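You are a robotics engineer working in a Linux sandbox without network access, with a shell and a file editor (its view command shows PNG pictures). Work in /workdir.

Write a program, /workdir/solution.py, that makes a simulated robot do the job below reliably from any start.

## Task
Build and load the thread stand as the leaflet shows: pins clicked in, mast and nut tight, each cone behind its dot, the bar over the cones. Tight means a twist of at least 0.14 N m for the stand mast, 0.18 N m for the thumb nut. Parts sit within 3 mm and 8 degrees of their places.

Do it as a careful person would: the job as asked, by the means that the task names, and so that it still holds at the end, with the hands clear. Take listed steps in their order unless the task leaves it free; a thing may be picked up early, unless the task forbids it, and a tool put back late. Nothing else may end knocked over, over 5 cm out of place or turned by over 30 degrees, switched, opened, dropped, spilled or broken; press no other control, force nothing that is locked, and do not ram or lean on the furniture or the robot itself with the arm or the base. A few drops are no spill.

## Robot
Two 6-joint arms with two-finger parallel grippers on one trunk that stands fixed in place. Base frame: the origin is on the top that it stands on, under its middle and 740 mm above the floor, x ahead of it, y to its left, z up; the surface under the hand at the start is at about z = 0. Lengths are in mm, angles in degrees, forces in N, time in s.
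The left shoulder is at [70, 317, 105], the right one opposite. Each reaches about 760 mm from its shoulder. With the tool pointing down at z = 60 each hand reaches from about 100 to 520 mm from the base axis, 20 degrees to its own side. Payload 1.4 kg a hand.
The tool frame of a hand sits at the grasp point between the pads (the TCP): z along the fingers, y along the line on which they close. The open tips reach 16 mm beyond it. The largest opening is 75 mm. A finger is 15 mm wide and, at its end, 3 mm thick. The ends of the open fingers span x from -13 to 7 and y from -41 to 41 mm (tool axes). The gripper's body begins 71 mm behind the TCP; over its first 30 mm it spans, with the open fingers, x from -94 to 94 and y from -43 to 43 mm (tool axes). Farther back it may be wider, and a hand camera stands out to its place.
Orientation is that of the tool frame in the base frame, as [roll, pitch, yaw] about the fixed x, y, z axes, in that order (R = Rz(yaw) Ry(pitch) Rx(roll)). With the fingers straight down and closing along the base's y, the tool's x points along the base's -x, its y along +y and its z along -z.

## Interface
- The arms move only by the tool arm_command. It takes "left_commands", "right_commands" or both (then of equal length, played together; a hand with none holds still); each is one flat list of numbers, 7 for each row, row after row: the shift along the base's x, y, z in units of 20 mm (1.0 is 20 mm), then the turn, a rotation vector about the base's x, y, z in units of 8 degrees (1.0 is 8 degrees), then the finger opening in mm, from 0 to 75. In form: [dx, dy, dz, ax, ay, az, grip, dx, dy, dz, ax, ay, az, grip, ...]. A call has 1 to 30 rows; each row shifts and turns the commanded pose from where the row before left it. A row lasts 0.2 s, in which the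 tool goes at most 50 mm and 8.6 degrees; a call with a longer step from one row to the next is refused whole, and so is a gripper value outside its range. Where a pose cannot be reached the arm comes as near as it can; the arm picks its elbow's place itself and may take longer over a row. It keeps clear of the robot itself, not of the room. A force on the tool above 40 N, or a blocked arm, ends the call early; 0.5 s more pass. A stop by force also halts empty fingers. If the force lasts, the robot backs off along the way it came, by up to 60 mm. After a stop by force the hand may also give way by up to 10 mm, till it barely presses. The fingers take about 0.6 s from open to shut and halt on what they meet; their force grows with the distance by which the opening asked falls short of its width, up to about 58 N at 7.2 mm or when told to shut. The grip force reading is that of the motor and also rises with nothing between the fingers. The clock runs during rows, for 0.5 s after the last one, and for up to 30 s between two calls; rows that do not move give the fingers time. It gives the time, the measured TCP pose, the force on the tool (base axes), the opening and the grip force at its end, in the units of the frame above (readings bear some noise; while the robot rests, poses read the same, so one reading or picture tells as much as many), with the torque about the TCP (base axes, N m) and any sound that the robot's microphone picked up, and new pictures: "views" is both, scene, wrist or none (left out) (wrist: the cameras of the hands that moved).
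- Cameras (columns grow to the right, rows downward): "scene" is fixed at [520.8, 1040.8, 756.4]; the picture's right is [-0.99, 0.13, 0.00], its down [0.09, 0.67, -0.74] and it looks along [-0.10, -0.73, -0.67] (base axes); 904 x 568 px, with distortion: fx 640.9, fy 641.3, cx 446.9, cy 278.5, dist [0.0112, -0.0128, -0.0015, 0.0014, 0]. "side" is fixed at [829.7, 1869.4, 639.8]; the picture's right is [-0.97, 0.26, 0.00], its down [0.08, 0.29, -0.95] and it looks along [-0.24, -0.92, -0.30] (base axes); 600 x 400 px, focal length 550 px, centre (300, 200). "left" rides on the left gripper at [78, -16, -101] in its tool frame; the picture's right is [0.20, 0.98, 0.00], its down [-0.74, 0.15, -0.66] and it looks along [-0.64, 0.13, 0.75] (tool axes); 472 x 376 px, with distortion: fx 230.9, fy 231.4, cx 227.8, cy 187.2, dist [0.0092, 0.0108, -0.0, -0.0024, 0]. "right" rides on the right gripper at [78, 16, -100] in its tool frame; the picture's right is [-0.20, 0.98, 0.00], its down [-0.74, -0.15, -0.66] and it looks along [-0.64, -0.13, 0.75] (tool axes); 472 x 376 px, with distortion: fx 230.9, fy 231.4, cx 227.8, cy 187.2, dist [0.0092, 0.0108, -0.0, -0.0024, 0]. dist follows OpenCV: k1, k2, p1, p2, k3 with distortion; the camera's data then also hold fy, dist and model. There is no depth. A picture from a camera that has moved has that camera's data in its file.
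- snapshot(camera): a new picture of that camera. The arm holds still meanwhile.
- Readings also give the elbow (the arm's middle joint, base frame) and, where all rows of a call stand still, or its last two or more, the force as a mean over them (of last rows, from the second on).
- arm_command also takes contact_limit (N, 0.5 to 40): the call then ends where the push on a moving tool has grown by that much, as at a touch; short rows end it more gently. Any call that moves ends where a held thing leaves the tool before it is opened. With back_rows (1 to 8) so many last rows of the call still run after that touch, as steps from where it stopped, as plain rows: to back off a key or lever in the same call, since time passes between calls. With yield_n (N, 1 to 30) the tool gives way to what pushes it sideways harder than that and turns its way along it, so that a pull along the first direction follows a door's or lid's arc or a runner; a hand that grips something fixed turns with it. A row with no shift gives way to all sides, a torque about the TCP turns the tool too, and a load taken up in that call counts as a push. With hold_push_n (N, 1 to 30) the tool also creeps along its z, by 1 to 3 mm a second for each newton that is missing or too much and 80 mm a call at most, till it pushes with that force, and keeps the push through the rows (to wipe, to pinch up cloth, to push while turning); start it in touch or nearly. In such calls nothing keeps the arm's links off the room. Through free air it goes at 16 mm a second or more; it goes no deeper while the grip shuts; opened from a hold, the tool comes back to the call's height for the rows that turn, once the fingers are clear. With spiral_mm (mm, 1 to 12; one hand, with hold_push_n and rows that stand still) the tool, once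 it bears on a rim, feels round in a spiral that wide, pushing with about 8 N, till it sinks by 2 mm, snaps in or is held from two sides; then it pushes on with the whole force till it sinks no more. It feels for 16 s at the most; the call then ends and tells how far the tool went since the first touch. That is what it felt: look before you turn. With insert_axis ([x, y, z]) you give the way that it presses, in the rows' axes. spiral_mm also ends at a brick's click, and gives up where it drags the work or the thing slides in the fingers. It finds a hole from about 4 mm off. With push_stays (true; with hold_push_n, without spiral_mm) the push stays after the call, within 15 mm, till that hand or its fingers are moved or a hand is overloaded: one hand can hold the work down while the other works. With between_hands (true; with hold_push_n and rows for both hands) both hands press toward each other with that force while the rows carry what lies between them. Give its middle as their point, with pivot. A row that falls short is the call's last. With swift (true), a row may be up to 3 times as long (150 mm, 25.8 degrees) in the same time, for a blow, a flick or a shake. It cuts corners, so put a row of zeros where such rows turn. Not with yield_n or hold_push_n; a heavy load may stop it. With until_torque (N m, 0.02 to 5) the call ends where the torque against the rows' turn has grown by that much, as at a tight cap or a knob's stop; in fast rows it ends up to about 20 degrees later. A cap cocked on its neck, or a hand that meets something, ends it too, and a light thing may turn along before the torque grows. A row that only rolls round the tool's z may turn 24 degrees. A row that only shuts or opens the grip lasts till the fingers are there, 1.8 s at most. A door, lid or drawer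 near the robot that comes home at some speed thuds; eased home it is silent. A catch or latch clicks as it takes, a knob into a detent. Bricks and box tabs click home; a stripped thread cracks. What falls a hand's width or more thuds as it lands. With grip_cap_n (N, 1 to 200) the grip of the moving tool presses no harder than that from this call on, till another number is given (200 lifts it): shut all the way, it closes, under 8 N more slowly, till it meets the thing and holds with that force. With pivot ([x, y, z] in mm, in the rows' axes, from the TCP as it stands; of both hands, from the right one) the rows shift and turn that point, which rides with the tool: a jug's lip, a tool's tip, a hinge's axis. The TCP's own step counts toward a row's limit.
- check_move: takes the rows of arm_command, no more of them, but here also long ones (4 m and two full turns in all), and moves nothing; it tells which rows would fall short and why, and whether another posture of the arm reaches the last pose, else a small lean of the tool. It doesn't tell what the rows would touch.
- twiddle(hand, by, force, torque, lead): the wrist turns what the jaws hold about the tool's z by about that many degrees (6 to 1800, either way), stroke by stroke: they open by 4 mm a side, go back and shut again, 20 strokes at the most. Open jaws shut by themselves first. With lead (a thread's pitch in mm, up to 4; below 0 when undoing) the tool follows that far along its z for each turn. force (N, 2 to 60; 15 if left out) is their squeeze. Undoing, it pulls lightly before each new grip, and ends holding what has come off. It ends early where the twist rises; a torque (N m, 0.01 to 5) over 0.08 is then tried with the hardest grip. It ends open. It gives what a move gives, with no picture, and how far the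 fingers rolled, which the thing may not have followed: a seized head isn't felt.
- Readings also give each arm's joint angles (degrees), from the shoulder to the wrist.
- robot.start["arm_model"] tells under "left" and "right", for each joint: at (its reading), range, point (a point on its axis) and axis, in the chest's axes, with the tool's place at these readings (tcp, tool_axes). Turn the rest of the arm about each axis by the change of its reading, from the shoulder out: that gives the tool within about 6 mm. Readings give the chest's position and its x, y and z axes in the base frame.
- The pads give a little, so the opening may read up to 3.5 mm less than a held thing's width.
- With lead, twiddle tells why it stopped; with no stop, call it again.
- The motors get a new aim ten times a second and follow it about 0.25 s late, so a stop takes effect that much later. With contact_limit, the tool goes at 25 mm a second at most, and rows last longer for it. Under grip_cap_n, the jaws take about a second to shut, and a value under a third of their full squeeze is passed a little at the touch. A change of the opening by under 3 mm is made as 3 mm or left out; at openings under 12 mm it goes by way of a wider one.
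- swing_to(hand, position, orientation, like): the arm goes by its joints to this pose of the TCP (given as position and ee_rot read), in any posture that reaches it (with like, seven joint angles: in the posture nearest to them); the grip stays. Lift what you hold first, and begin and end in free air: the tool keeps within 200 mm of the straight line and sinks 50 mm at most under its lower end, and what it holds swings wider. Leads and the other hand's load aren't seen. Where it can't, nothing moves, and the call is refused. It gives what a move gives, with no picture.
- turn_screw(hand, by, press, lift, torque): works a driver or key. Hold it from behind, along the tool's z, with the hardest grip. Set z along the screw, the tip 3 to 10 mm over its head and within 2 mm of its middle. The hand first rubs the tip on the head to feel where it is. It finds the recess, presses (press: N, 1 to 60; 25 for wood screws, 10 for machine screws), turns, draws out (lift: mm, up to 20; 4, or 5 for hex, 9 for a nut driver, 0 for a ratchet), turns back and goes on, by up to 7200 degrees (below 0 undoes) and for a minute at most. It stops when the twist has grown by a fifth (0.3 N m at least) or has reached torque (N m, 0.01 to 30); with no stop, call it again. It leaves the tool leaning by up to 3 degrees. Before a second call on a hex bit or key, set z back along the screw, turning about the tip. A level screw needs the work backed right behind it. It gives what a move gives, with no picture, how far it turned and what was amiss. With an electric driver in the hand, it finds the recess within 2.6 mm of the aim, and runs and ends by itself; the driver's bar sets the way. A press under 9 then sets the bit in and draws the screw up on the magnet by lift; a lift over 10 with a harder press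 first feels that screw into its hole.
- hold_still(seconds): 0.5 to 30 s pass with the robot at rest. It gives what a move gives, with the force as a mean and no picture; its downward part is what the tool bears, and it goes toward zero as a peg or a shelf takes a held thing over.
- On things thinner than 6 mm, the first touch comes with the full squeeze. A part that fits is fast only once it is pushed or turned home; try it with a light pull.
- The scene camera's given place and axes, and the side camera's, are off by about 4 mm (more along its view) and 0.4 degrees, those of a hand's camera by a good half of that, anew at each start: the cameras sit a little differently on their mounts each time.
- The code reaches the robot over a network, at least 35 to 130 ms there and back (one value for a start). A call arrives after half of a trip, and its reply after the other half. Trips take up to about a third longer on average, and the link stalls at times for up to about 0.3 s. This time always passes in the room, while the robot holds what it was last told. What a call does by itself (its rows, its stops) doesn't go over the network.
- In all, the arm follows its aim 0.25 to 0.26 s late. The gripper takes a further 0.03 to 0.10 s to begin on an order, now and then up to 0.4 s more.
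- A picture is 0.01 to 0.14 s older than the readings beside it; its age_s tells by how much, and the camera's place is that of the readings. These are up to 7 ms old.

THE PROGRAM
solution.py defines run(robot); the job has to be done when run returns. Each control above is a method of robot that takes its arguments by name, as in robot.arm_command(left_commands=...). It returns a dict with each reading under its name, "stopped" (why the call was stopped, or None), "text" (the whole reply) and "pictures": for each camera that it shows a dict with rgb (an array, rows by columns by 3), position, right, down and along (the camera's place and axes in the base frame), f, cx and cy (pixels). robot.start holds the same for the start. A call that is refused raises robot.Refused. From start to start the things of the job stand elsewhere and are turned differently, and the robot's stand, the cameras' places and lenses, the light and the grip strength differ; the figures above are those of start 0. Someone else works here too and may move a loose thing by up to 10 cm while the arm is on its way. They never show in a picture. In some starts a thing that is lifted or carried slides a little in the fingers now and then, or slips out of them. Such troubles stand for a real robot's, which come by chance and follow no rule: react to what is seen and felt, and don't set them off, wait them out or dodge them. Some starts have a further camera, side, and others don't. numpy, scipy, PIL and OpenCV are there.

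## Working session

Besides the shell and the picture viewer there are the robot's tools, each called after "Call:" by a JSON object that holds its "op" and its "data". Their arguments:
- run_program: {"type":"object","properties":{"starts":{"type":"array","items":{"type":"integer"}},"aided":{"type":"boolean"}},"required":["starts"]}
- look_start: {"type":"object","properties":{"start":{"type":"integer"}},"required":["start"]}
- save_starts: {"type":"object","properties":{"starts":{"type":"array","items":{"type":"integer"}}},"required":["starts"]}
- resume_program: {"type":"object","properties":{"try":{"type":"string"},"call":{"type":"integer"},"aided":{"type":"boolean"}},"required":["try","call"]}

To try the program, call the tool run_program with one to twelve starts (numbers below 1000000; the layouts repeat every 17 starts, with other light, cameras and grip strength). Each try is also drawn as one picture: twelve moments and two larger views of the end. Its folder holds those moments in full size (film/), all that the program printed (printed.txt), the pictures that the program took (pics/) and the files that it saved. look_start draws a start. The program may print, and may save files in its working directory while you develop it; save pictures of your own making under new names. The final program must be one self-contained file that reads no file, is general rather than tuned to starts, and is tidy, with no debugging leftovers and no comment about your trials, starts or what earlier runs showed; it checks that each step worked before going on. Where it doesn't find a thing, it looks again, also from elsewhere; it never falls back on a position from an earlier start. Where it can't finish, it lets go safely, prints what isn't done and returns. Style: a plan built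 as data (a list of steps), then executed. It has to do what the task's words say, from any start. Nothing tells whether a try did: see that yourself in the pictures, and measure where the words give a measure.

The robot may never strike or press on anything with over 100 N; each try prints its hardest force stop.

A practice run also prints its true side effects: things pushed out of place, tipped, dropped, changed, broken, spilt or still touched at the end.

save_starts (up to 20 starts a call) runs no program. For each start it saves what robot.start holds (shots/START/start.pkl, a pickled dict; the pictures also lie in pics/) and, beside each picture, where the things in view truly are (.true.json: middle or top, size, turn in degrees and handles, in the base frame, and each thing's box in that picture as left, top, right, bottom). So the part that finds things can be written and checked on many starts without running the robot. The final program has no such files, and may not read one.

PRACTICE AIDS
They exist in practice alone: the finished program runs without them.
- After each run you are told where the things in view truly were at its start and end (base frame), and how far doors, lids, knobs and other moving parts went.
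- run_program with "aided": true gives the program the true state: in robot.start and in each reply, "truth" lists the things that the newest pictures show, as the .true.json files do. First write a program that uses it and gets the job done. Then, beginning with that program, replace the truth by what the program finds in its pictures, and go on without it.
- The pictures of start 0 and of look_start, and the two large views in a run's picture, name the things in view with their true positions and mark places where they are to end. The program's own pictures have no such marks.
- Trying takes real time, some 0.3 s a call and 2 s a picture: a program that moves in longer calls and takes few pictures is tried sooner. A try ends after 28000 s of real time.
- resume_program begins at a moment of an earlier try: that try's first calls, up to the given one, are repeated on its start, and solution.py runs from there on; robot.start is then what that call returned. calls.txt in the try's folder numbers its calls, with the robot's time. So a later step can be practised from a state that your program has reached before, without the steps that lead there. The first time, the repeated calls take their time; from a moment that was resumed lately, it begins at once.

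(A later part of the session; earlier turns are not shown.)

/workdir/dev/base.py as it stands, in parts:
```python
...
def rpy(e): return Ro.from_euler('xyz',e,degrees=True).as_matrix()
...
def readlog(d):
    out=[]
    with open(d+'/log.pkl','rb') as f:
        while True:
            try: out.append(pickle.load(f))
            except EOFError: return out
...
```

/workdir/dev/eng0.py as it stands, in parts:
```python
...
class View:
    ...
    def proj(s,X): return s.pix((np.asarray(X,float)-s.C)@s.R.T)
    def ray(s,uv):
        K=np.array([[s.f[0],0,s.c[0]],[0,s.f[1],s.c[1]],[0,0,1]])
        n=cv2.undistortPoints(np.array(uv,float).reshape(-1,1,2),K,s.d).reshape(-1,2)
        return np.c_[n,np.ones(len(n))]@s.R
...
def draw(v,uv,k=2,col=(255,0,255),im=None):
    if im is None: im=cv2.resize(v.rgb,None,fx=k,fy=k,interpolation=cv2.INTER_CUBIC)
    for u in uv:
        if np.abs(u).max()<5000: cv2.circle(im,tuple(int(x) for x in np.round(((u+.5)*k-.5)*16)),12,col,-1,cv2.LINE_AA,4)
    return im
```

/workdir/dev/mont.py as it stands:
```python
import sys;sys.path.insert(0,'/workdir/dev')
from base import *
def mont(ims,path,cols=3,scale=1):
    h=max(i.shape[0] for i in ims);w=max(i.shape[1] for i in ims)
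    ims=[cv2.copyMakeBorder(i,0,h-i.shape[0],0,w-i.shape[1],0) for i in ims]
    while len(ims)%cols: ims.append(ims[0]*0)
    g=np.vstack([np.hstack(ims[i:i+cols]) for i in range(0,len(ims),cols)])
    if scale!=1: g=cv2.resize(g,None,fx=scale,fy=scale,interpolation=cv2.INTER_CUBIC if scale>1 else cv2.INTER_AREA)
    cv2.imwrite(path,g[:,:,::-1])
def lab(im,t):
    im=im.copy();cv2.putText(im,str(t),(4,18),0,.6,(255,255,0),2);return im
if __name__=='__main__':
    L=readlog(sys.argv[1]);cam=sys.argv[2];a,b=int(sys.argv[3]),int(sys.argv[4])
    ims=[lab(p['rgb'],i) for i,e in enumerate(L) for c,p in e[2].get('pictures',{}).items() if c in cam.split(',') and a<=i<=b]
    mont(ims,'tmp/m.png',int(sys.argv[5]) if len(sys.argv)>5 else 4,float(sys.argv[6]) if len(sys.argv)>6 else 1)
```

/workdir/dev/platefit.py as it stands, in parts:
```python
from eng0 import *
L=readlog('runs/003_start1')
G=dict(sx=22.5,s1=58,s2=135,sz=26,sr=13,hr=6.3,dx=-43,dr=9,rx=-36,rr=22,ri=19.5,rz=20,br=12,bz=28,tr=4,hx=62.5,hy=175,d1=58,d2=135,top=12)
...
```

View /workdir/tmp/m.png

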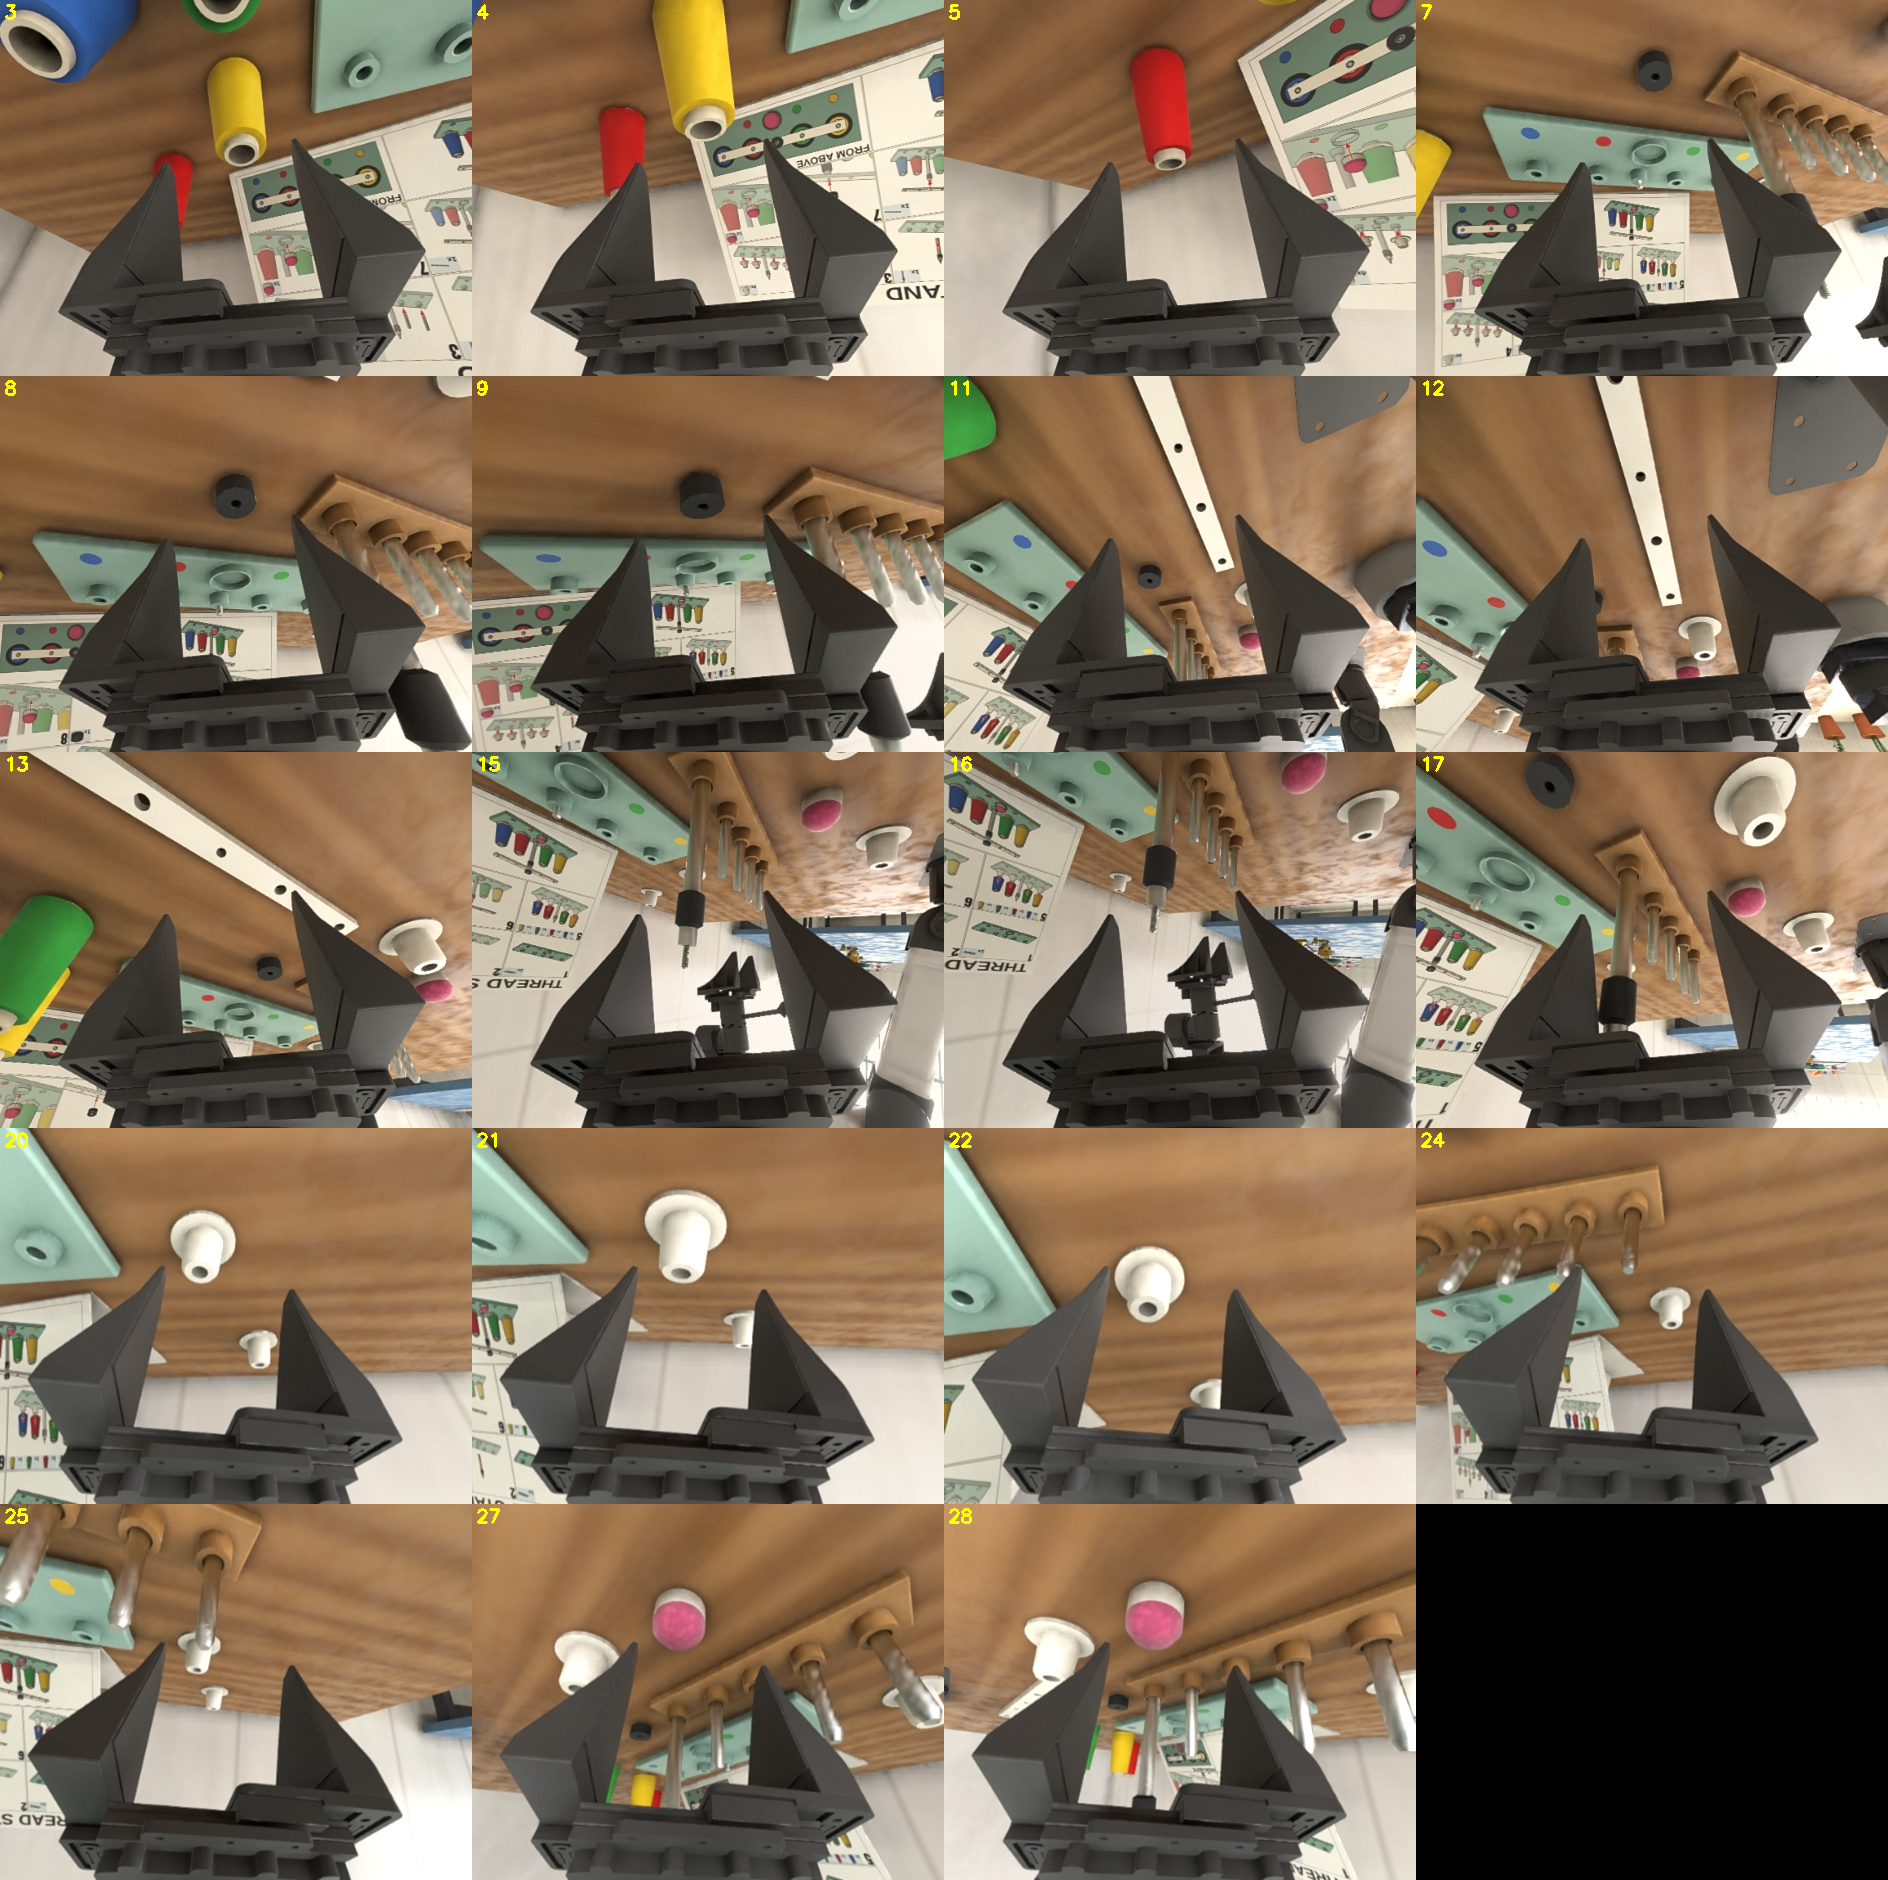

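```bash
cd /workdir; cat > tmp/t.py <<'E'
import sys;sys.path.insert(0,'dev')
from eng0 import *
L=readlog('runs/004_start1')
ims=[]
last=None
for i,e in enumerate(L):
    if 'right_position' in e[2]: last=e[2]
    if i in(33,35,37,40):
        v=View(e[2]['pictures']['left']);p=np.array(last['right_position']);R=rpy(last['right_ee_rot'])
        pts=np.array([[0,0,0],[0,0,-50],[0,0,-100],[-44,0,-100],[-44,0,-166],[-44,0,-240],[78,16,-100],[0,37.5,16],[0,-37.5,16]],float)@R.T+p
        im=draw(v,v.proj(pts),2)
        for u in v.proj(pts): cv2.circle(im,tuple(int(x) for x in u*2),4,(255,0,255),-1)
        ims.append(im[::-1,::-1])
mont(ims,'tmp/m.png',2)
print([k for k in L[33][2]])
E
python3 tmp/t.py
```

```text
['stopped', 'text', 'taken', 'pictures']
```

View /workdir/tmp/m.png

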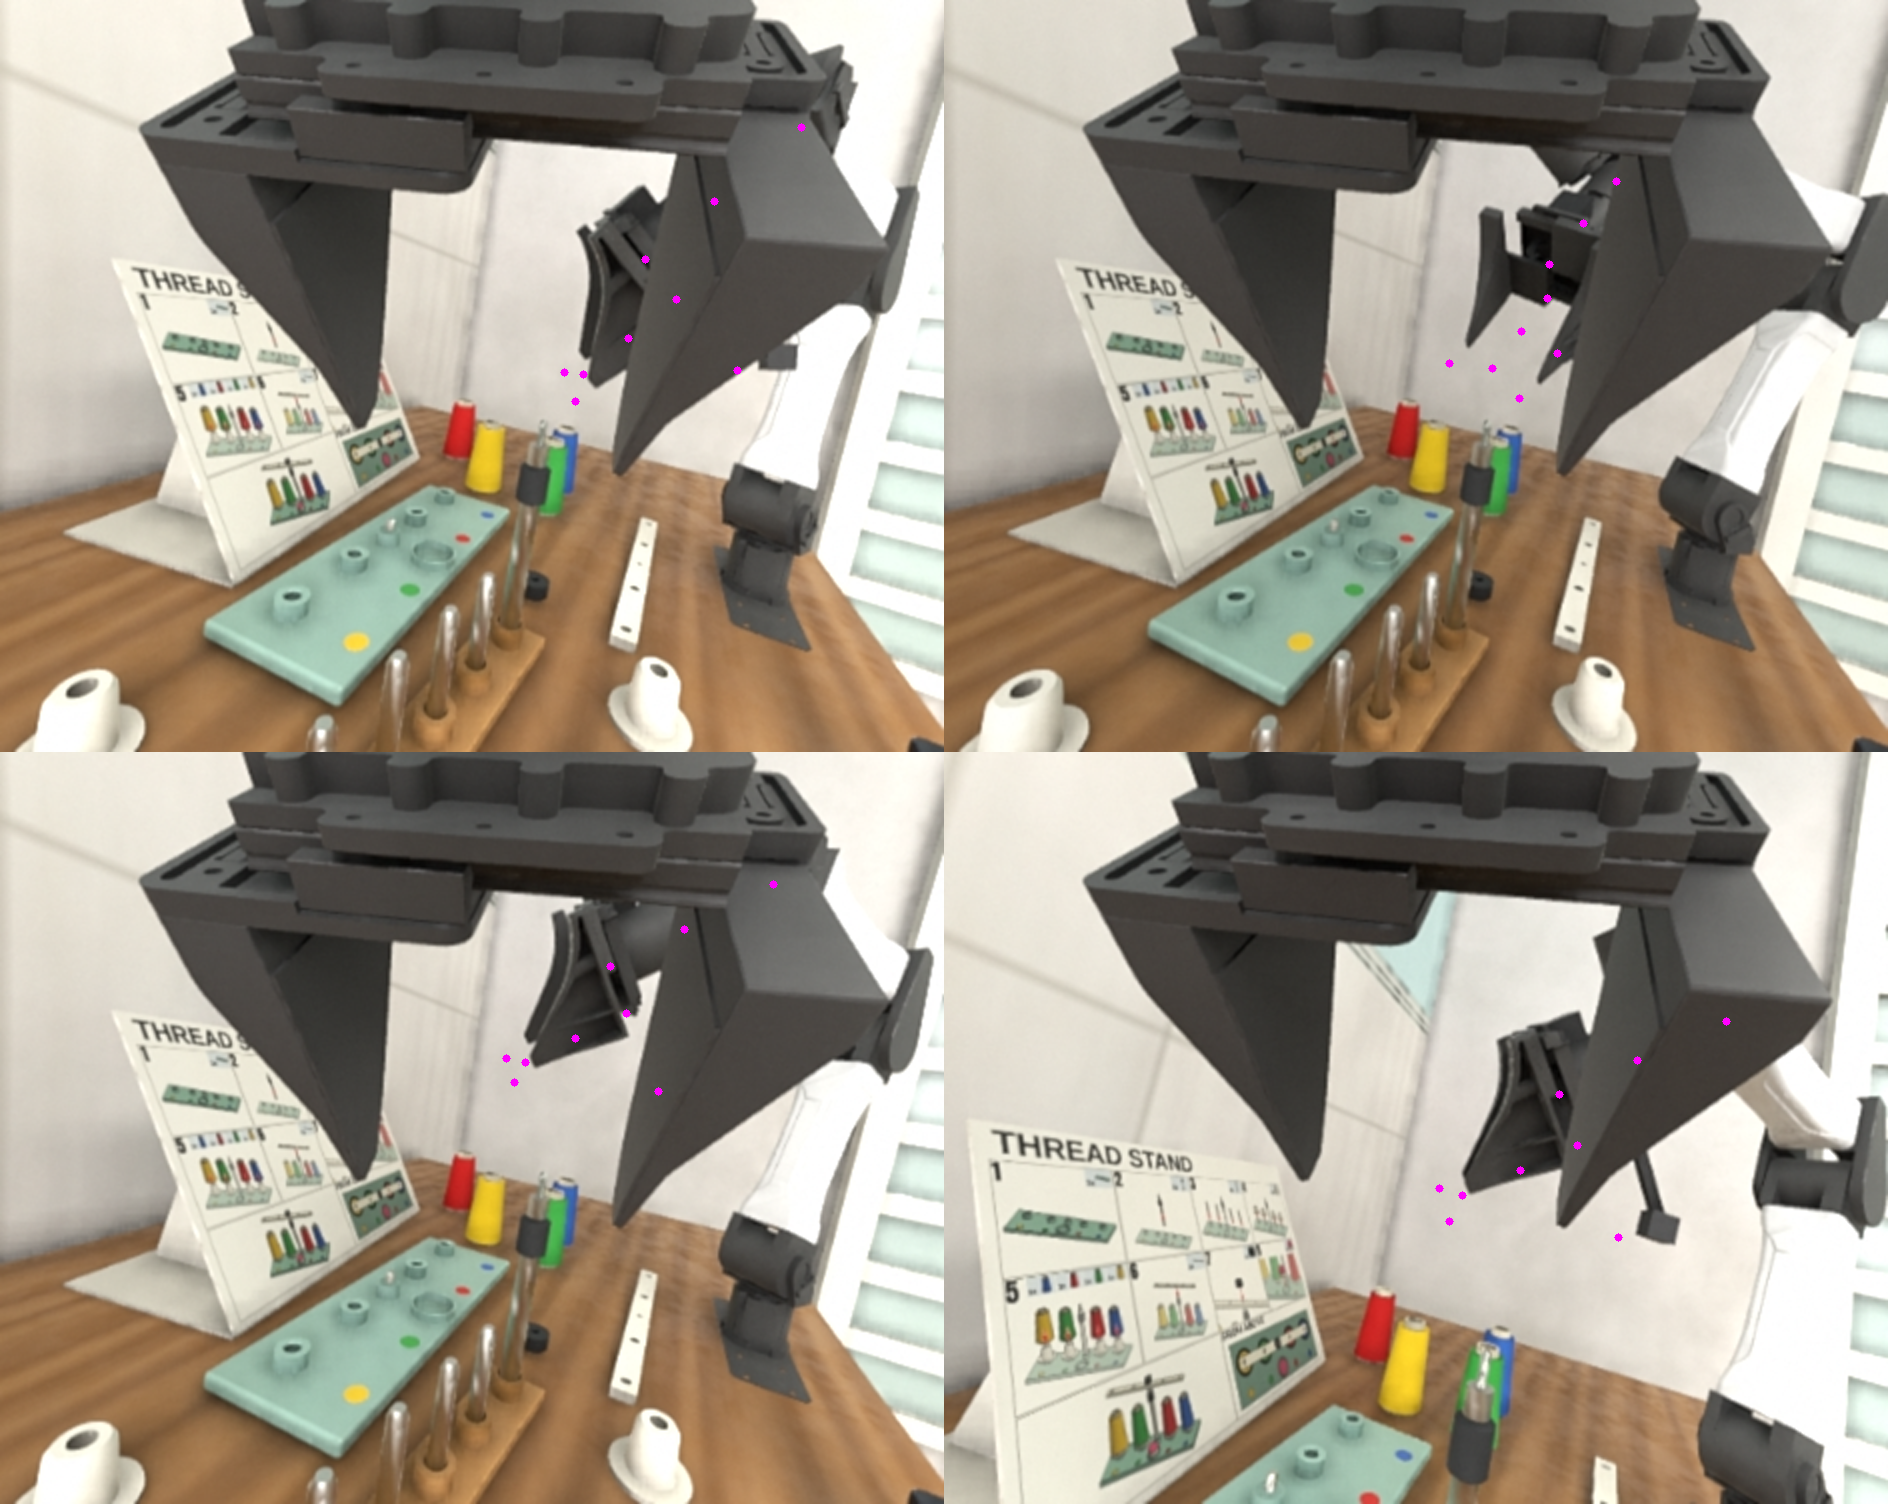

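```bash
cd /workdir; cat > tmp/t.py <<'E'
import sys,glob;sys.path.insert(0,'dev')
from eng0 import *
S=[pickle.load(open(f,'rb')) for f in sorted(glob.glob('shots/*/start.pkl'))]
out=[]
for side in('left','right'):
    o=[];rr=[]
    for s in S:
        v=View(s['pictures'][side]);p=np.array(s[side+'_position']);R=rpy(s[side+'_ee_rot'])
        o.append(R.T@(v.C-p));rr.append(v.R@R)
    print(side,np.mean(o,0),np.std(o,0),np.round(np.mean(rr,0),4).tolist(),np.std(rr,0).max()*1e3, set((s['pictures'][side]['f'],s['pictures'][side]['cx']) for s in S))
    m=np.median([s['pictures'][side]['rgb'] for s in S],0)
    im=cv2.resize((255*(m/255)**.6).astype('u1')[120:376,10:460],None,fx=4,fy=4,interpolation=cv2.INTER_CUBIC)
    for x in range(20,460,20):
        for y in range(120,376,20): cv2.circle(im,(int((x-10+.5)*4),int((y-120+.5)*4)),2,(255,0,0),-1)
        cv2.putText(im,str(x),((x-10)*4-14,14),0,.5,(0,0,255),1)
    for y in range(140,376,20): cv2.putText(im,str(y),(0,(y-120)*4+6),0,.5,(0,0,255),1)
    out.append(im)
mont(out,'tmp/m.png',1)
E
python3 tmp/t.py
```

```text
left [  78.04  -16.41 -101.84] [0.15 0.18 0.12] [[0.2029, 0.9792, -0.0002], [-0.7385, 0.1529, -0.6566], [-0.643, 0.1334, 0.7542]] 1.011573482798734 {(230.9, 227.8)}
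right [  76.83   14.92 -100.07] [0.16 0.15 0.15] [[-0.203, 0.9792, -0.0], [-0.7386, -0.1531, -0.6565], [-0.6429, -0.1332, 0.7543]] 1.145114539170321 {(230.9, 227.8)}
```

View /workdir/tmp/m.png

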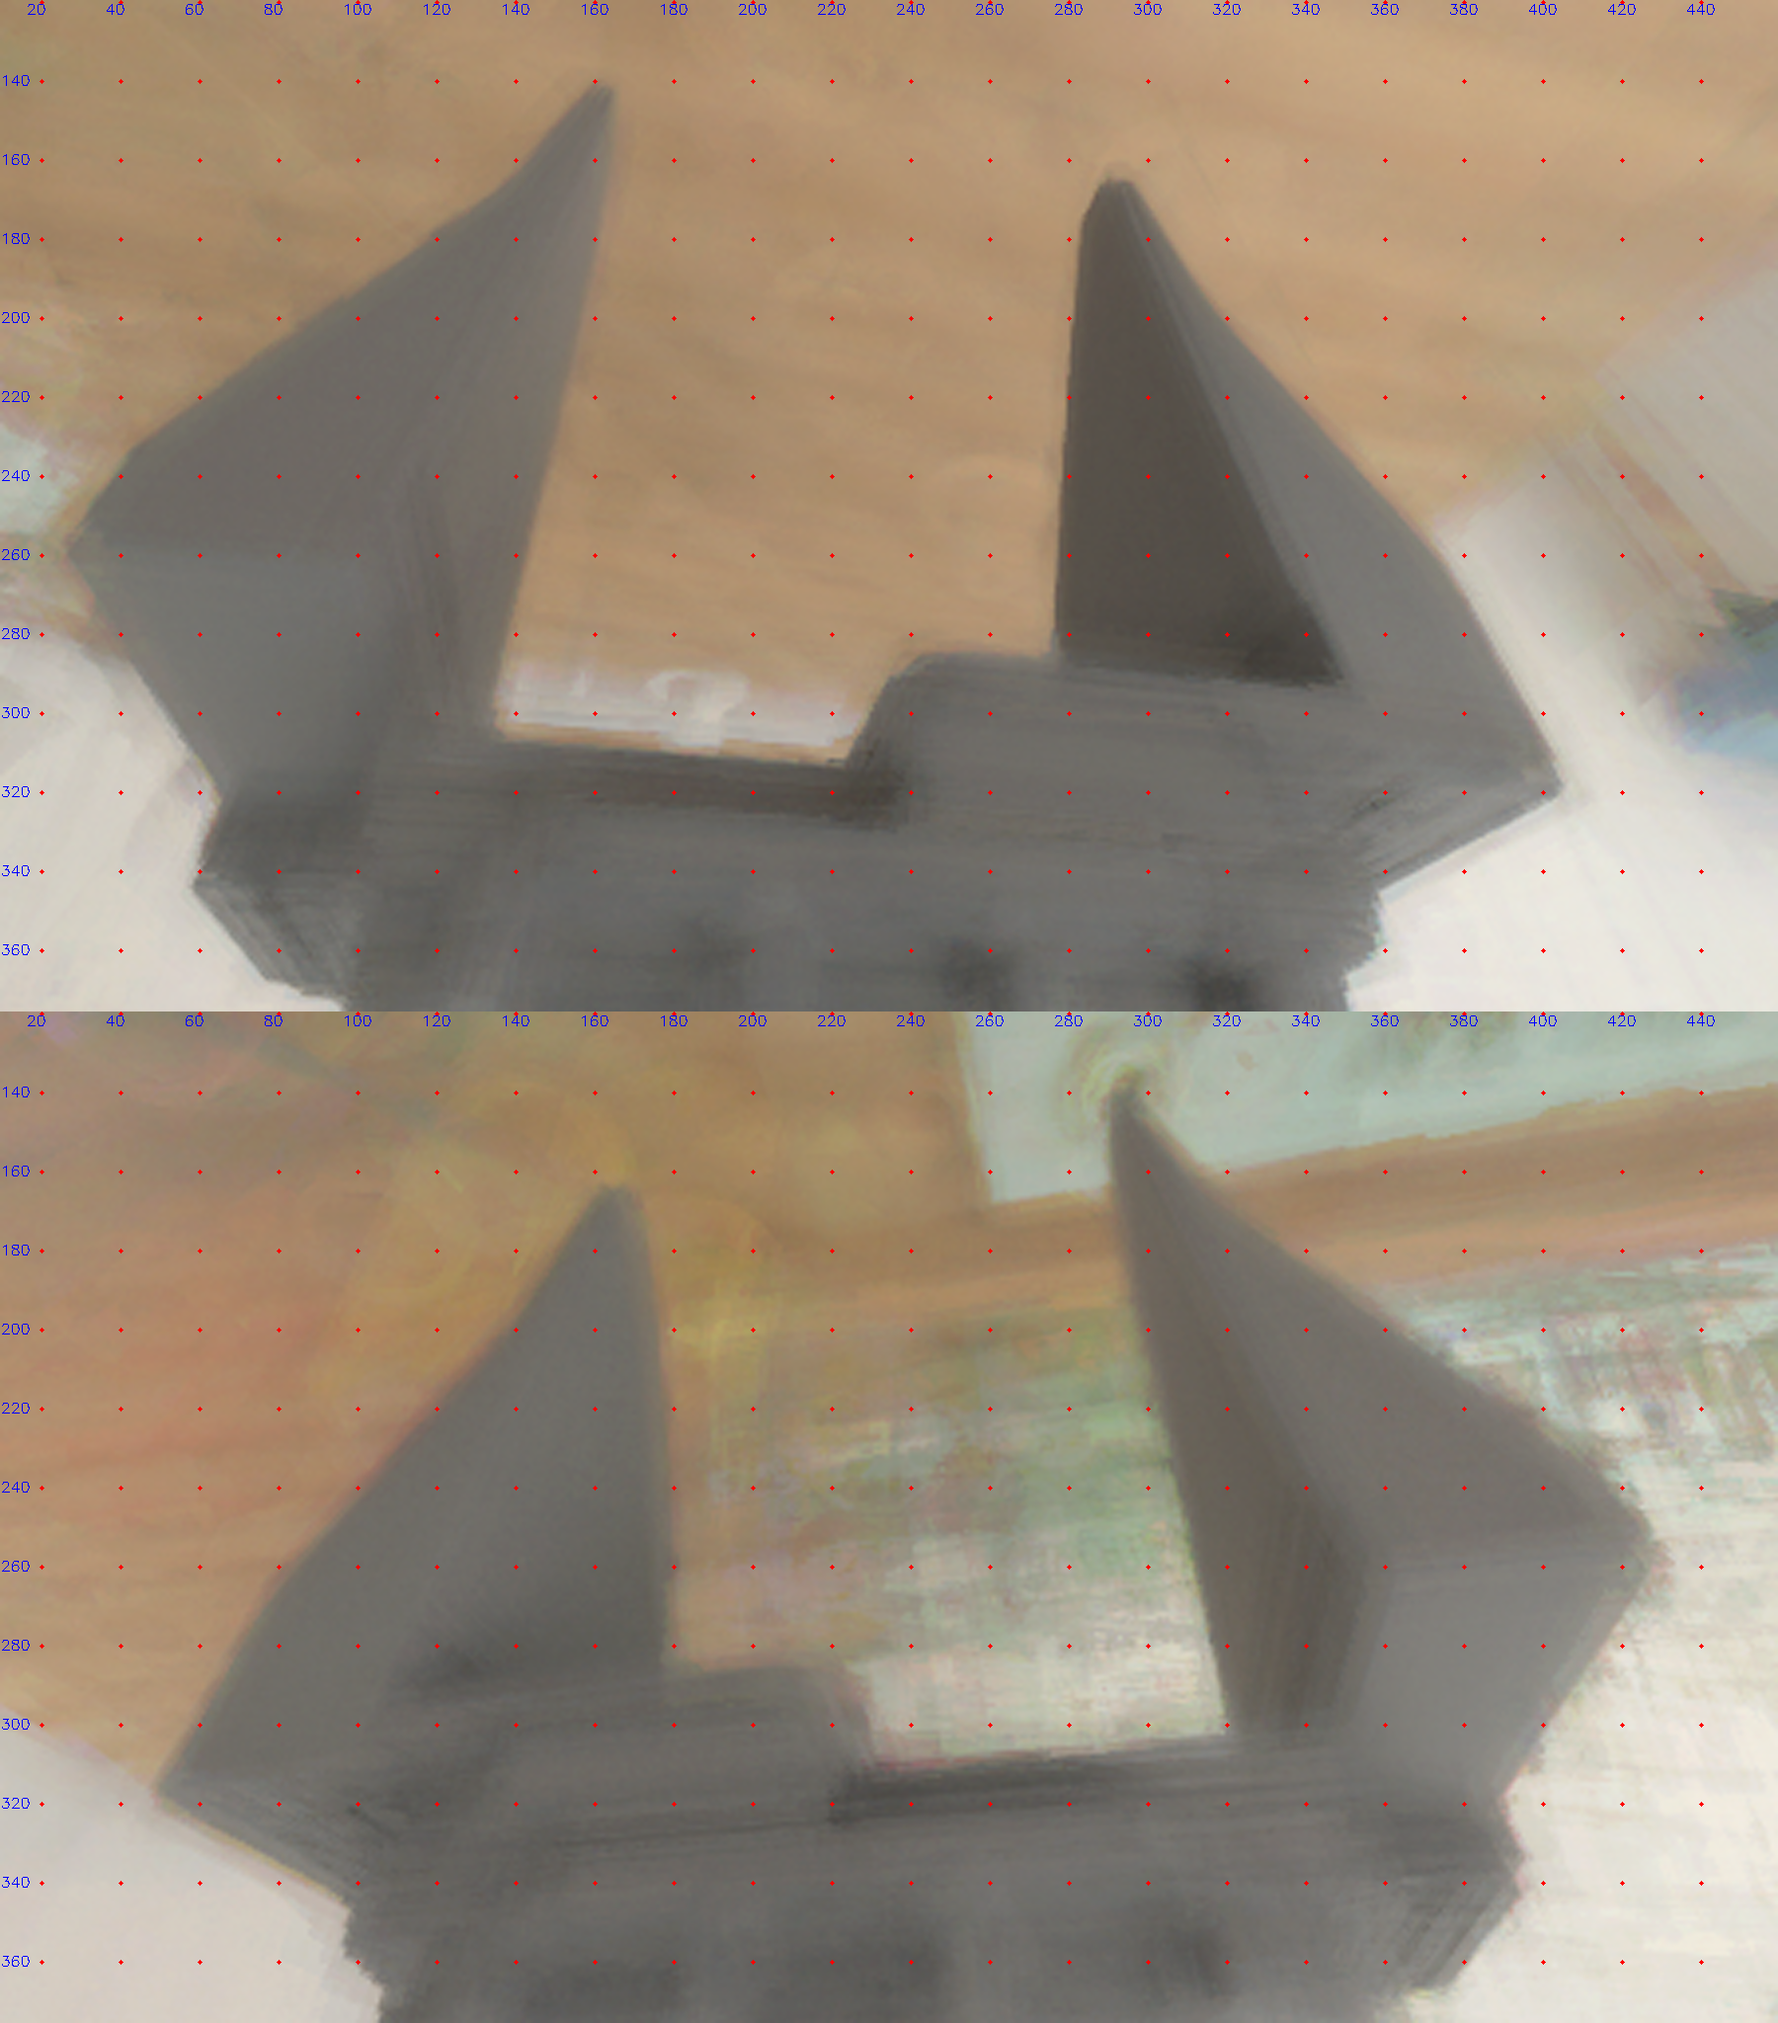

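```bash
cd /workdir; cat > tmp/t.py <<'E'
import sys,glob;sys.path.insert(0,'dev')
from eng0 import *
L=readlog('runs/003_start1')
out=[]
for i in(49,52):
    m=L[i][2]['pictures']['right']['rgb'];print(L[i][2]['right_finger_gap'])
    im=cv2.resize((255*(m/255)**.5).astype('u1')[130:376,40:440],None,fx=4,fy=4,interpolation=cv2.INTER_CUBIC)
    for x in range(60,440,20):
        for y in range(140,376,20): cv2.circle(im,(int((x-40+.5)*4),int((y-130+.5)*4)),2,(255,0,0),-1)
        cv2.putText(im,str(x),((x-40)*4-14,14),0,.5,(0,0,255),1)
    for y in range(140,376,20): cv2.putText(im,str(y),(0,(y-130)*4+6),0,.5,(0,0,255),1)
    out.append(im)
mont(out,'tmp/m.png',1)
E
python3 tmp/t.py
```

```text
74.9
11.9
```

View /workdir/tmp/m.png

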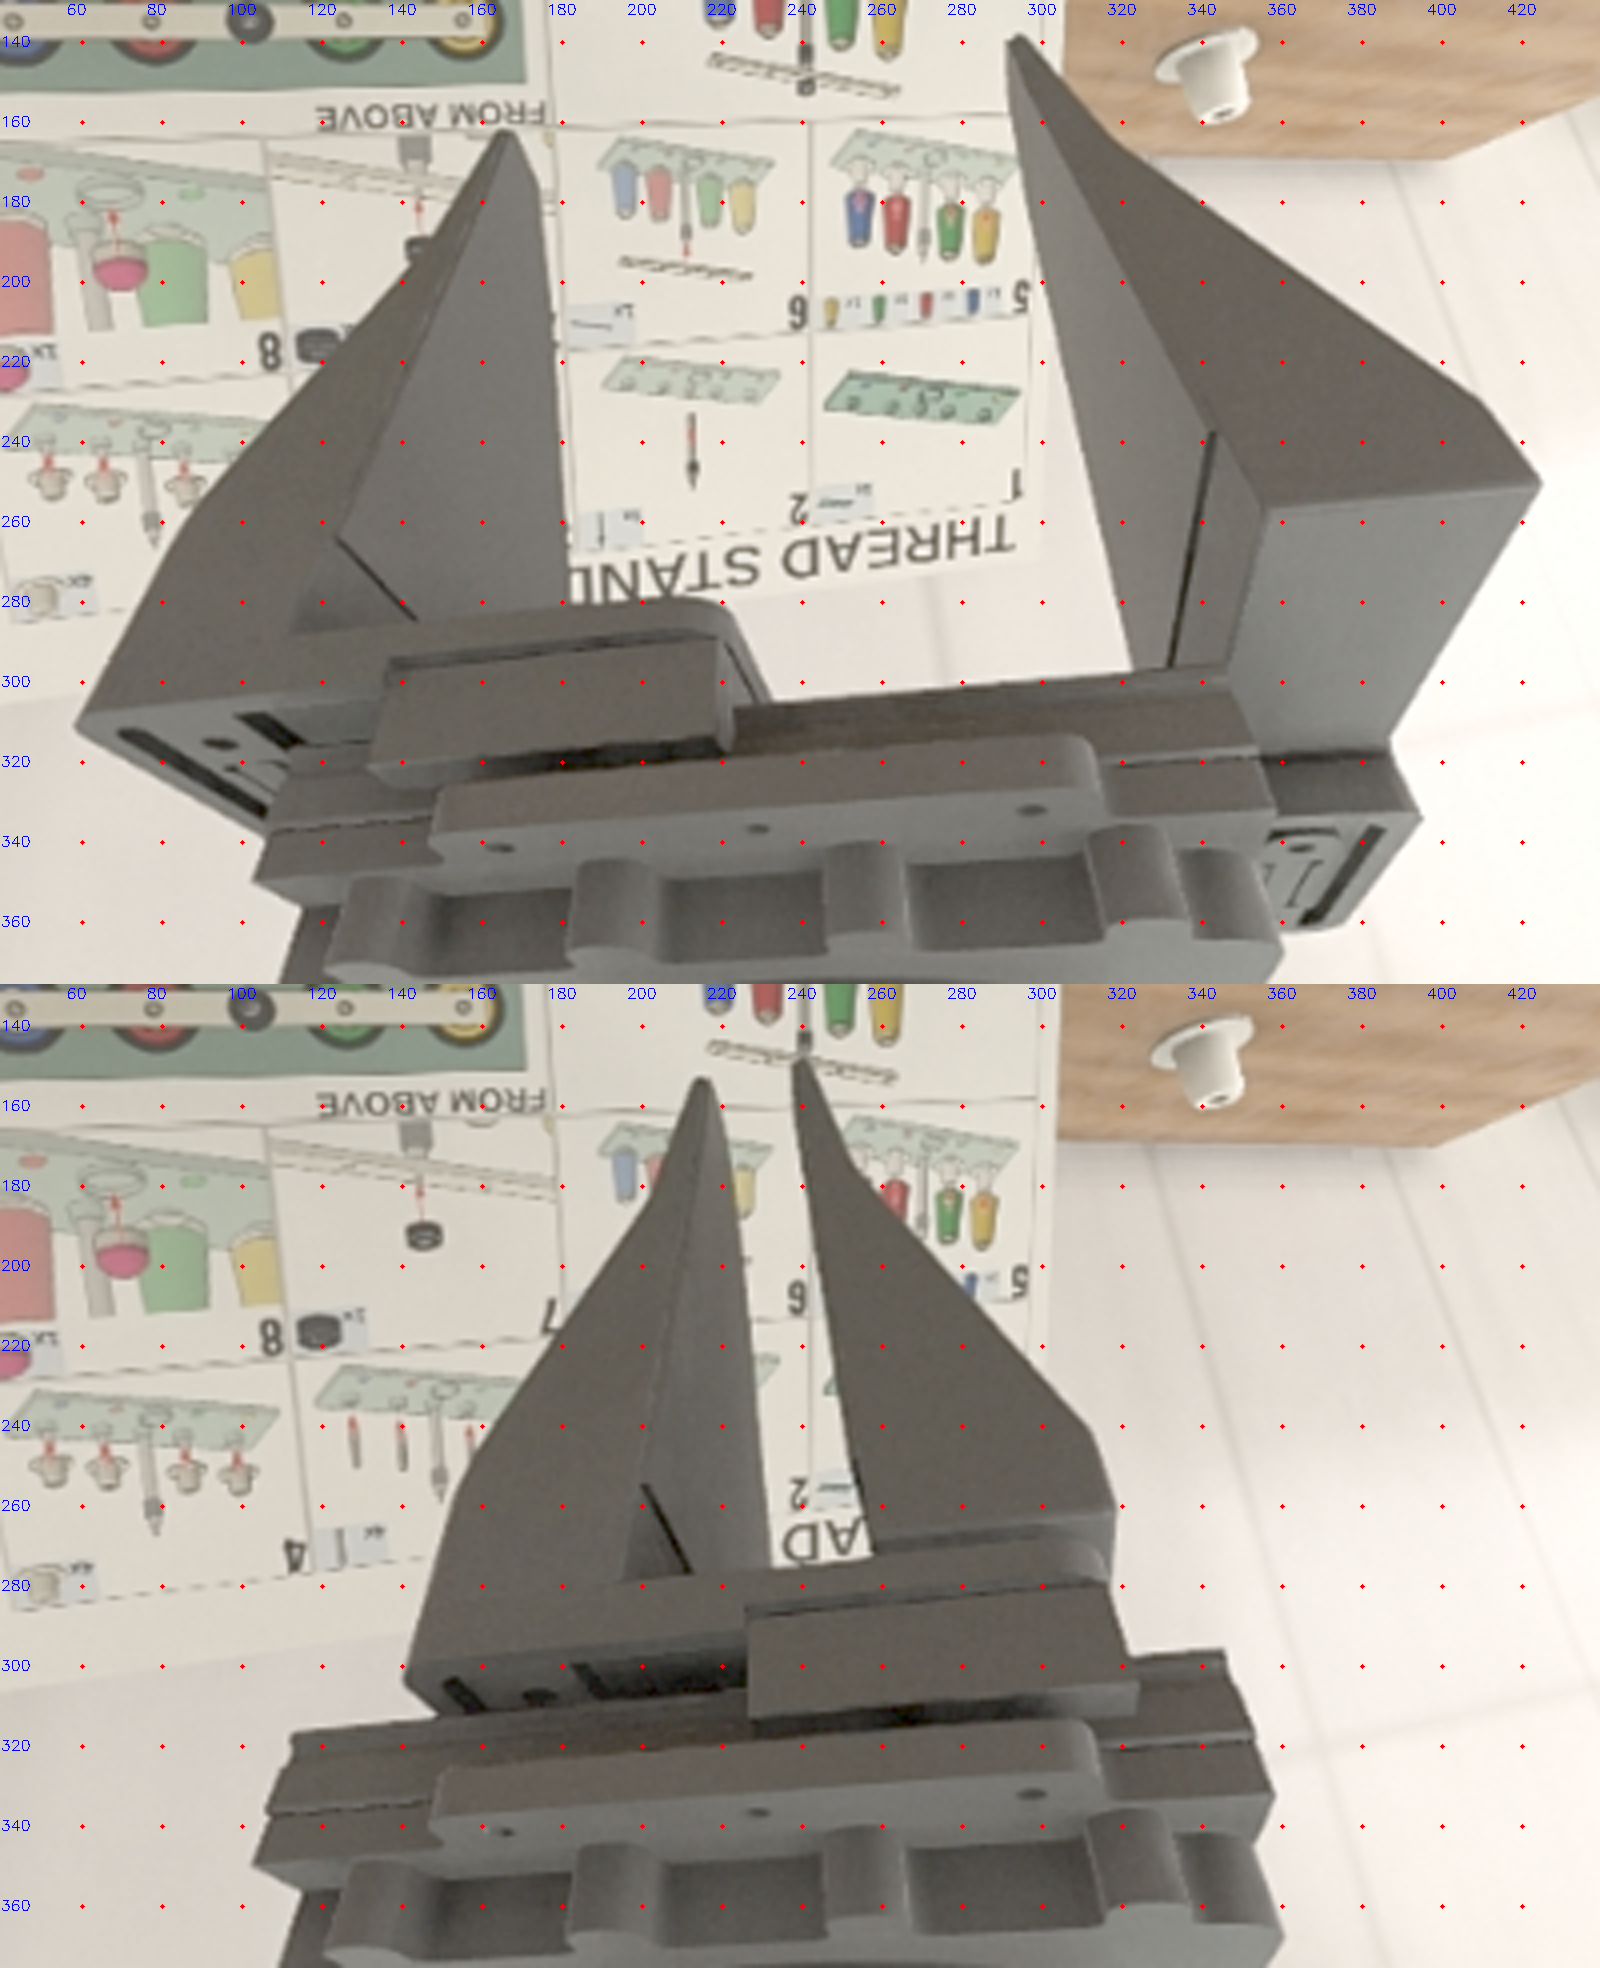

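```bash
cd /workdir; cat > tmp/t.py <<'E'
import sys,glob;sys.path.insert(0,'dev')
from eng0 import *
L=readlog('runs/003_start1')
v=View(L[49][2]['pictures']['right']);v.C=np.array([76.83,14.92,-100.07]);v.R=np.array([[-0.203, 0.9792, -0.0], [-0.7386, -0.1531, -0.6565], [-0.6429, -0.1332, 0.7543]])
def px(a,o=0): return np.array([40+a[0]/4-.5,130+(a[1]-o)/4-.5])
def tri(n,s,a,b):
    r=least_squares(lambda X:np.r_[v.proj(X+[0,s*37.45,0])-px(a),v.proj(X+[0,s*5.95,0])-px(b,984)],[0.,0,-20]);print(n,s,r.x,r.fun)
for n,a,b in[('tipo',(499,132),(697,1081)),('tipi',(514,131),(709,1080)),('far',(537,181),(724,1128)),('k1',(430,245),(650,1212)),('k2',(190,520),(459,1491)),('base',(75,724),(403,1671)),('slot',(337,538),(644,1485)),('arm',(722,603),(1097,1545))]: tri(n,-1,a,b)
for n,a,b in[('tipi',(1008,40),(795,1062)),('tipo',(1024,36),(806,1060)),('k1',(1120,148),(855,1172)),('k2',(1482,400),(1091,1432)),('corner',(1541,483),(1116,1510)),('inner',(1268,510),(868,1535))]: tri(n,1,a,b)
def ony(a,y):
    r=v.ray(px(a))[0];return v.C+r*(y-v.C[1])/r[1]
for a in[(537,181),(550,330),(568,600),(420,622),(337,538),(514,131)]: print(ony(a,-37.45))
for a in[(1008,90),(1070,380),(1132,668)]: print(ony(a,37.45))
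E
python3 tmp/t.py
```

```text
tipo -1 [ 4.04 -2.84 17.94] [-0.   -0.01  0.    0.01]
tipi -1 [ 2.52 -1.42 20.  ] [-0.01 -0.07  0.01  0.07]
far -1 [-6.96 -1.18 19.73] [-0.11 -0.66  0.11  0.65]
k1 -1 [ 0.11 -9.56 -4.26] [ 0.36  2.26 -0.35 -2.19]
k2 -1 [ -2.17 -28.03 -43.4 ] [ 0.35  2.67 -0.33 -2.58]
base -1 [  1.78 -25.69 -65.13] [-0.02 -0.2   0.02  0.19]
slot -1 [  3.47  -4.93 -50.53] [ 0.01  0.07 -0.01 -0.07]
arm -1 [  2.51  34.23 -60.8 ] [-0.04 -0.42  0.04  0.4 ]
tipi 1 [ 3.35  0.15 19.52] [ 0.    0.01 -0.   -0.01]
tipo 1 [ 4.88  1.97 17.19] [ 0.02  0.13 -0.02 -0.14]
k1 1 [  5.18   6.91 -11.23] [-0.05 -0.31  0.05  0.32]
k2 1 [  4.49  24.37 -51.14] [ 0.04  0.36 -0.04 -0.38]
corner 1 [  4.18  24.35 -58.72] [ 0.    0.01 -0.   -0.01]
inner 1 [  5.88   4.03 -59.62] [-0.02 -0.18  0.02  0.19]
[ -5.47 -37.45  16.84]
[-20.49 -37.45  -1.79]
[-43.71 -37.45 -33.72]
[ -7.31 -37.45 -54.37]
[  9.78 -37.45 -54.77]
[  4.43 -37.45  16.81]
[-5.48 37.45 19.8 ]
[-28.22  37.45 -18.16]
[-46.65  37.45 -48.88]
```

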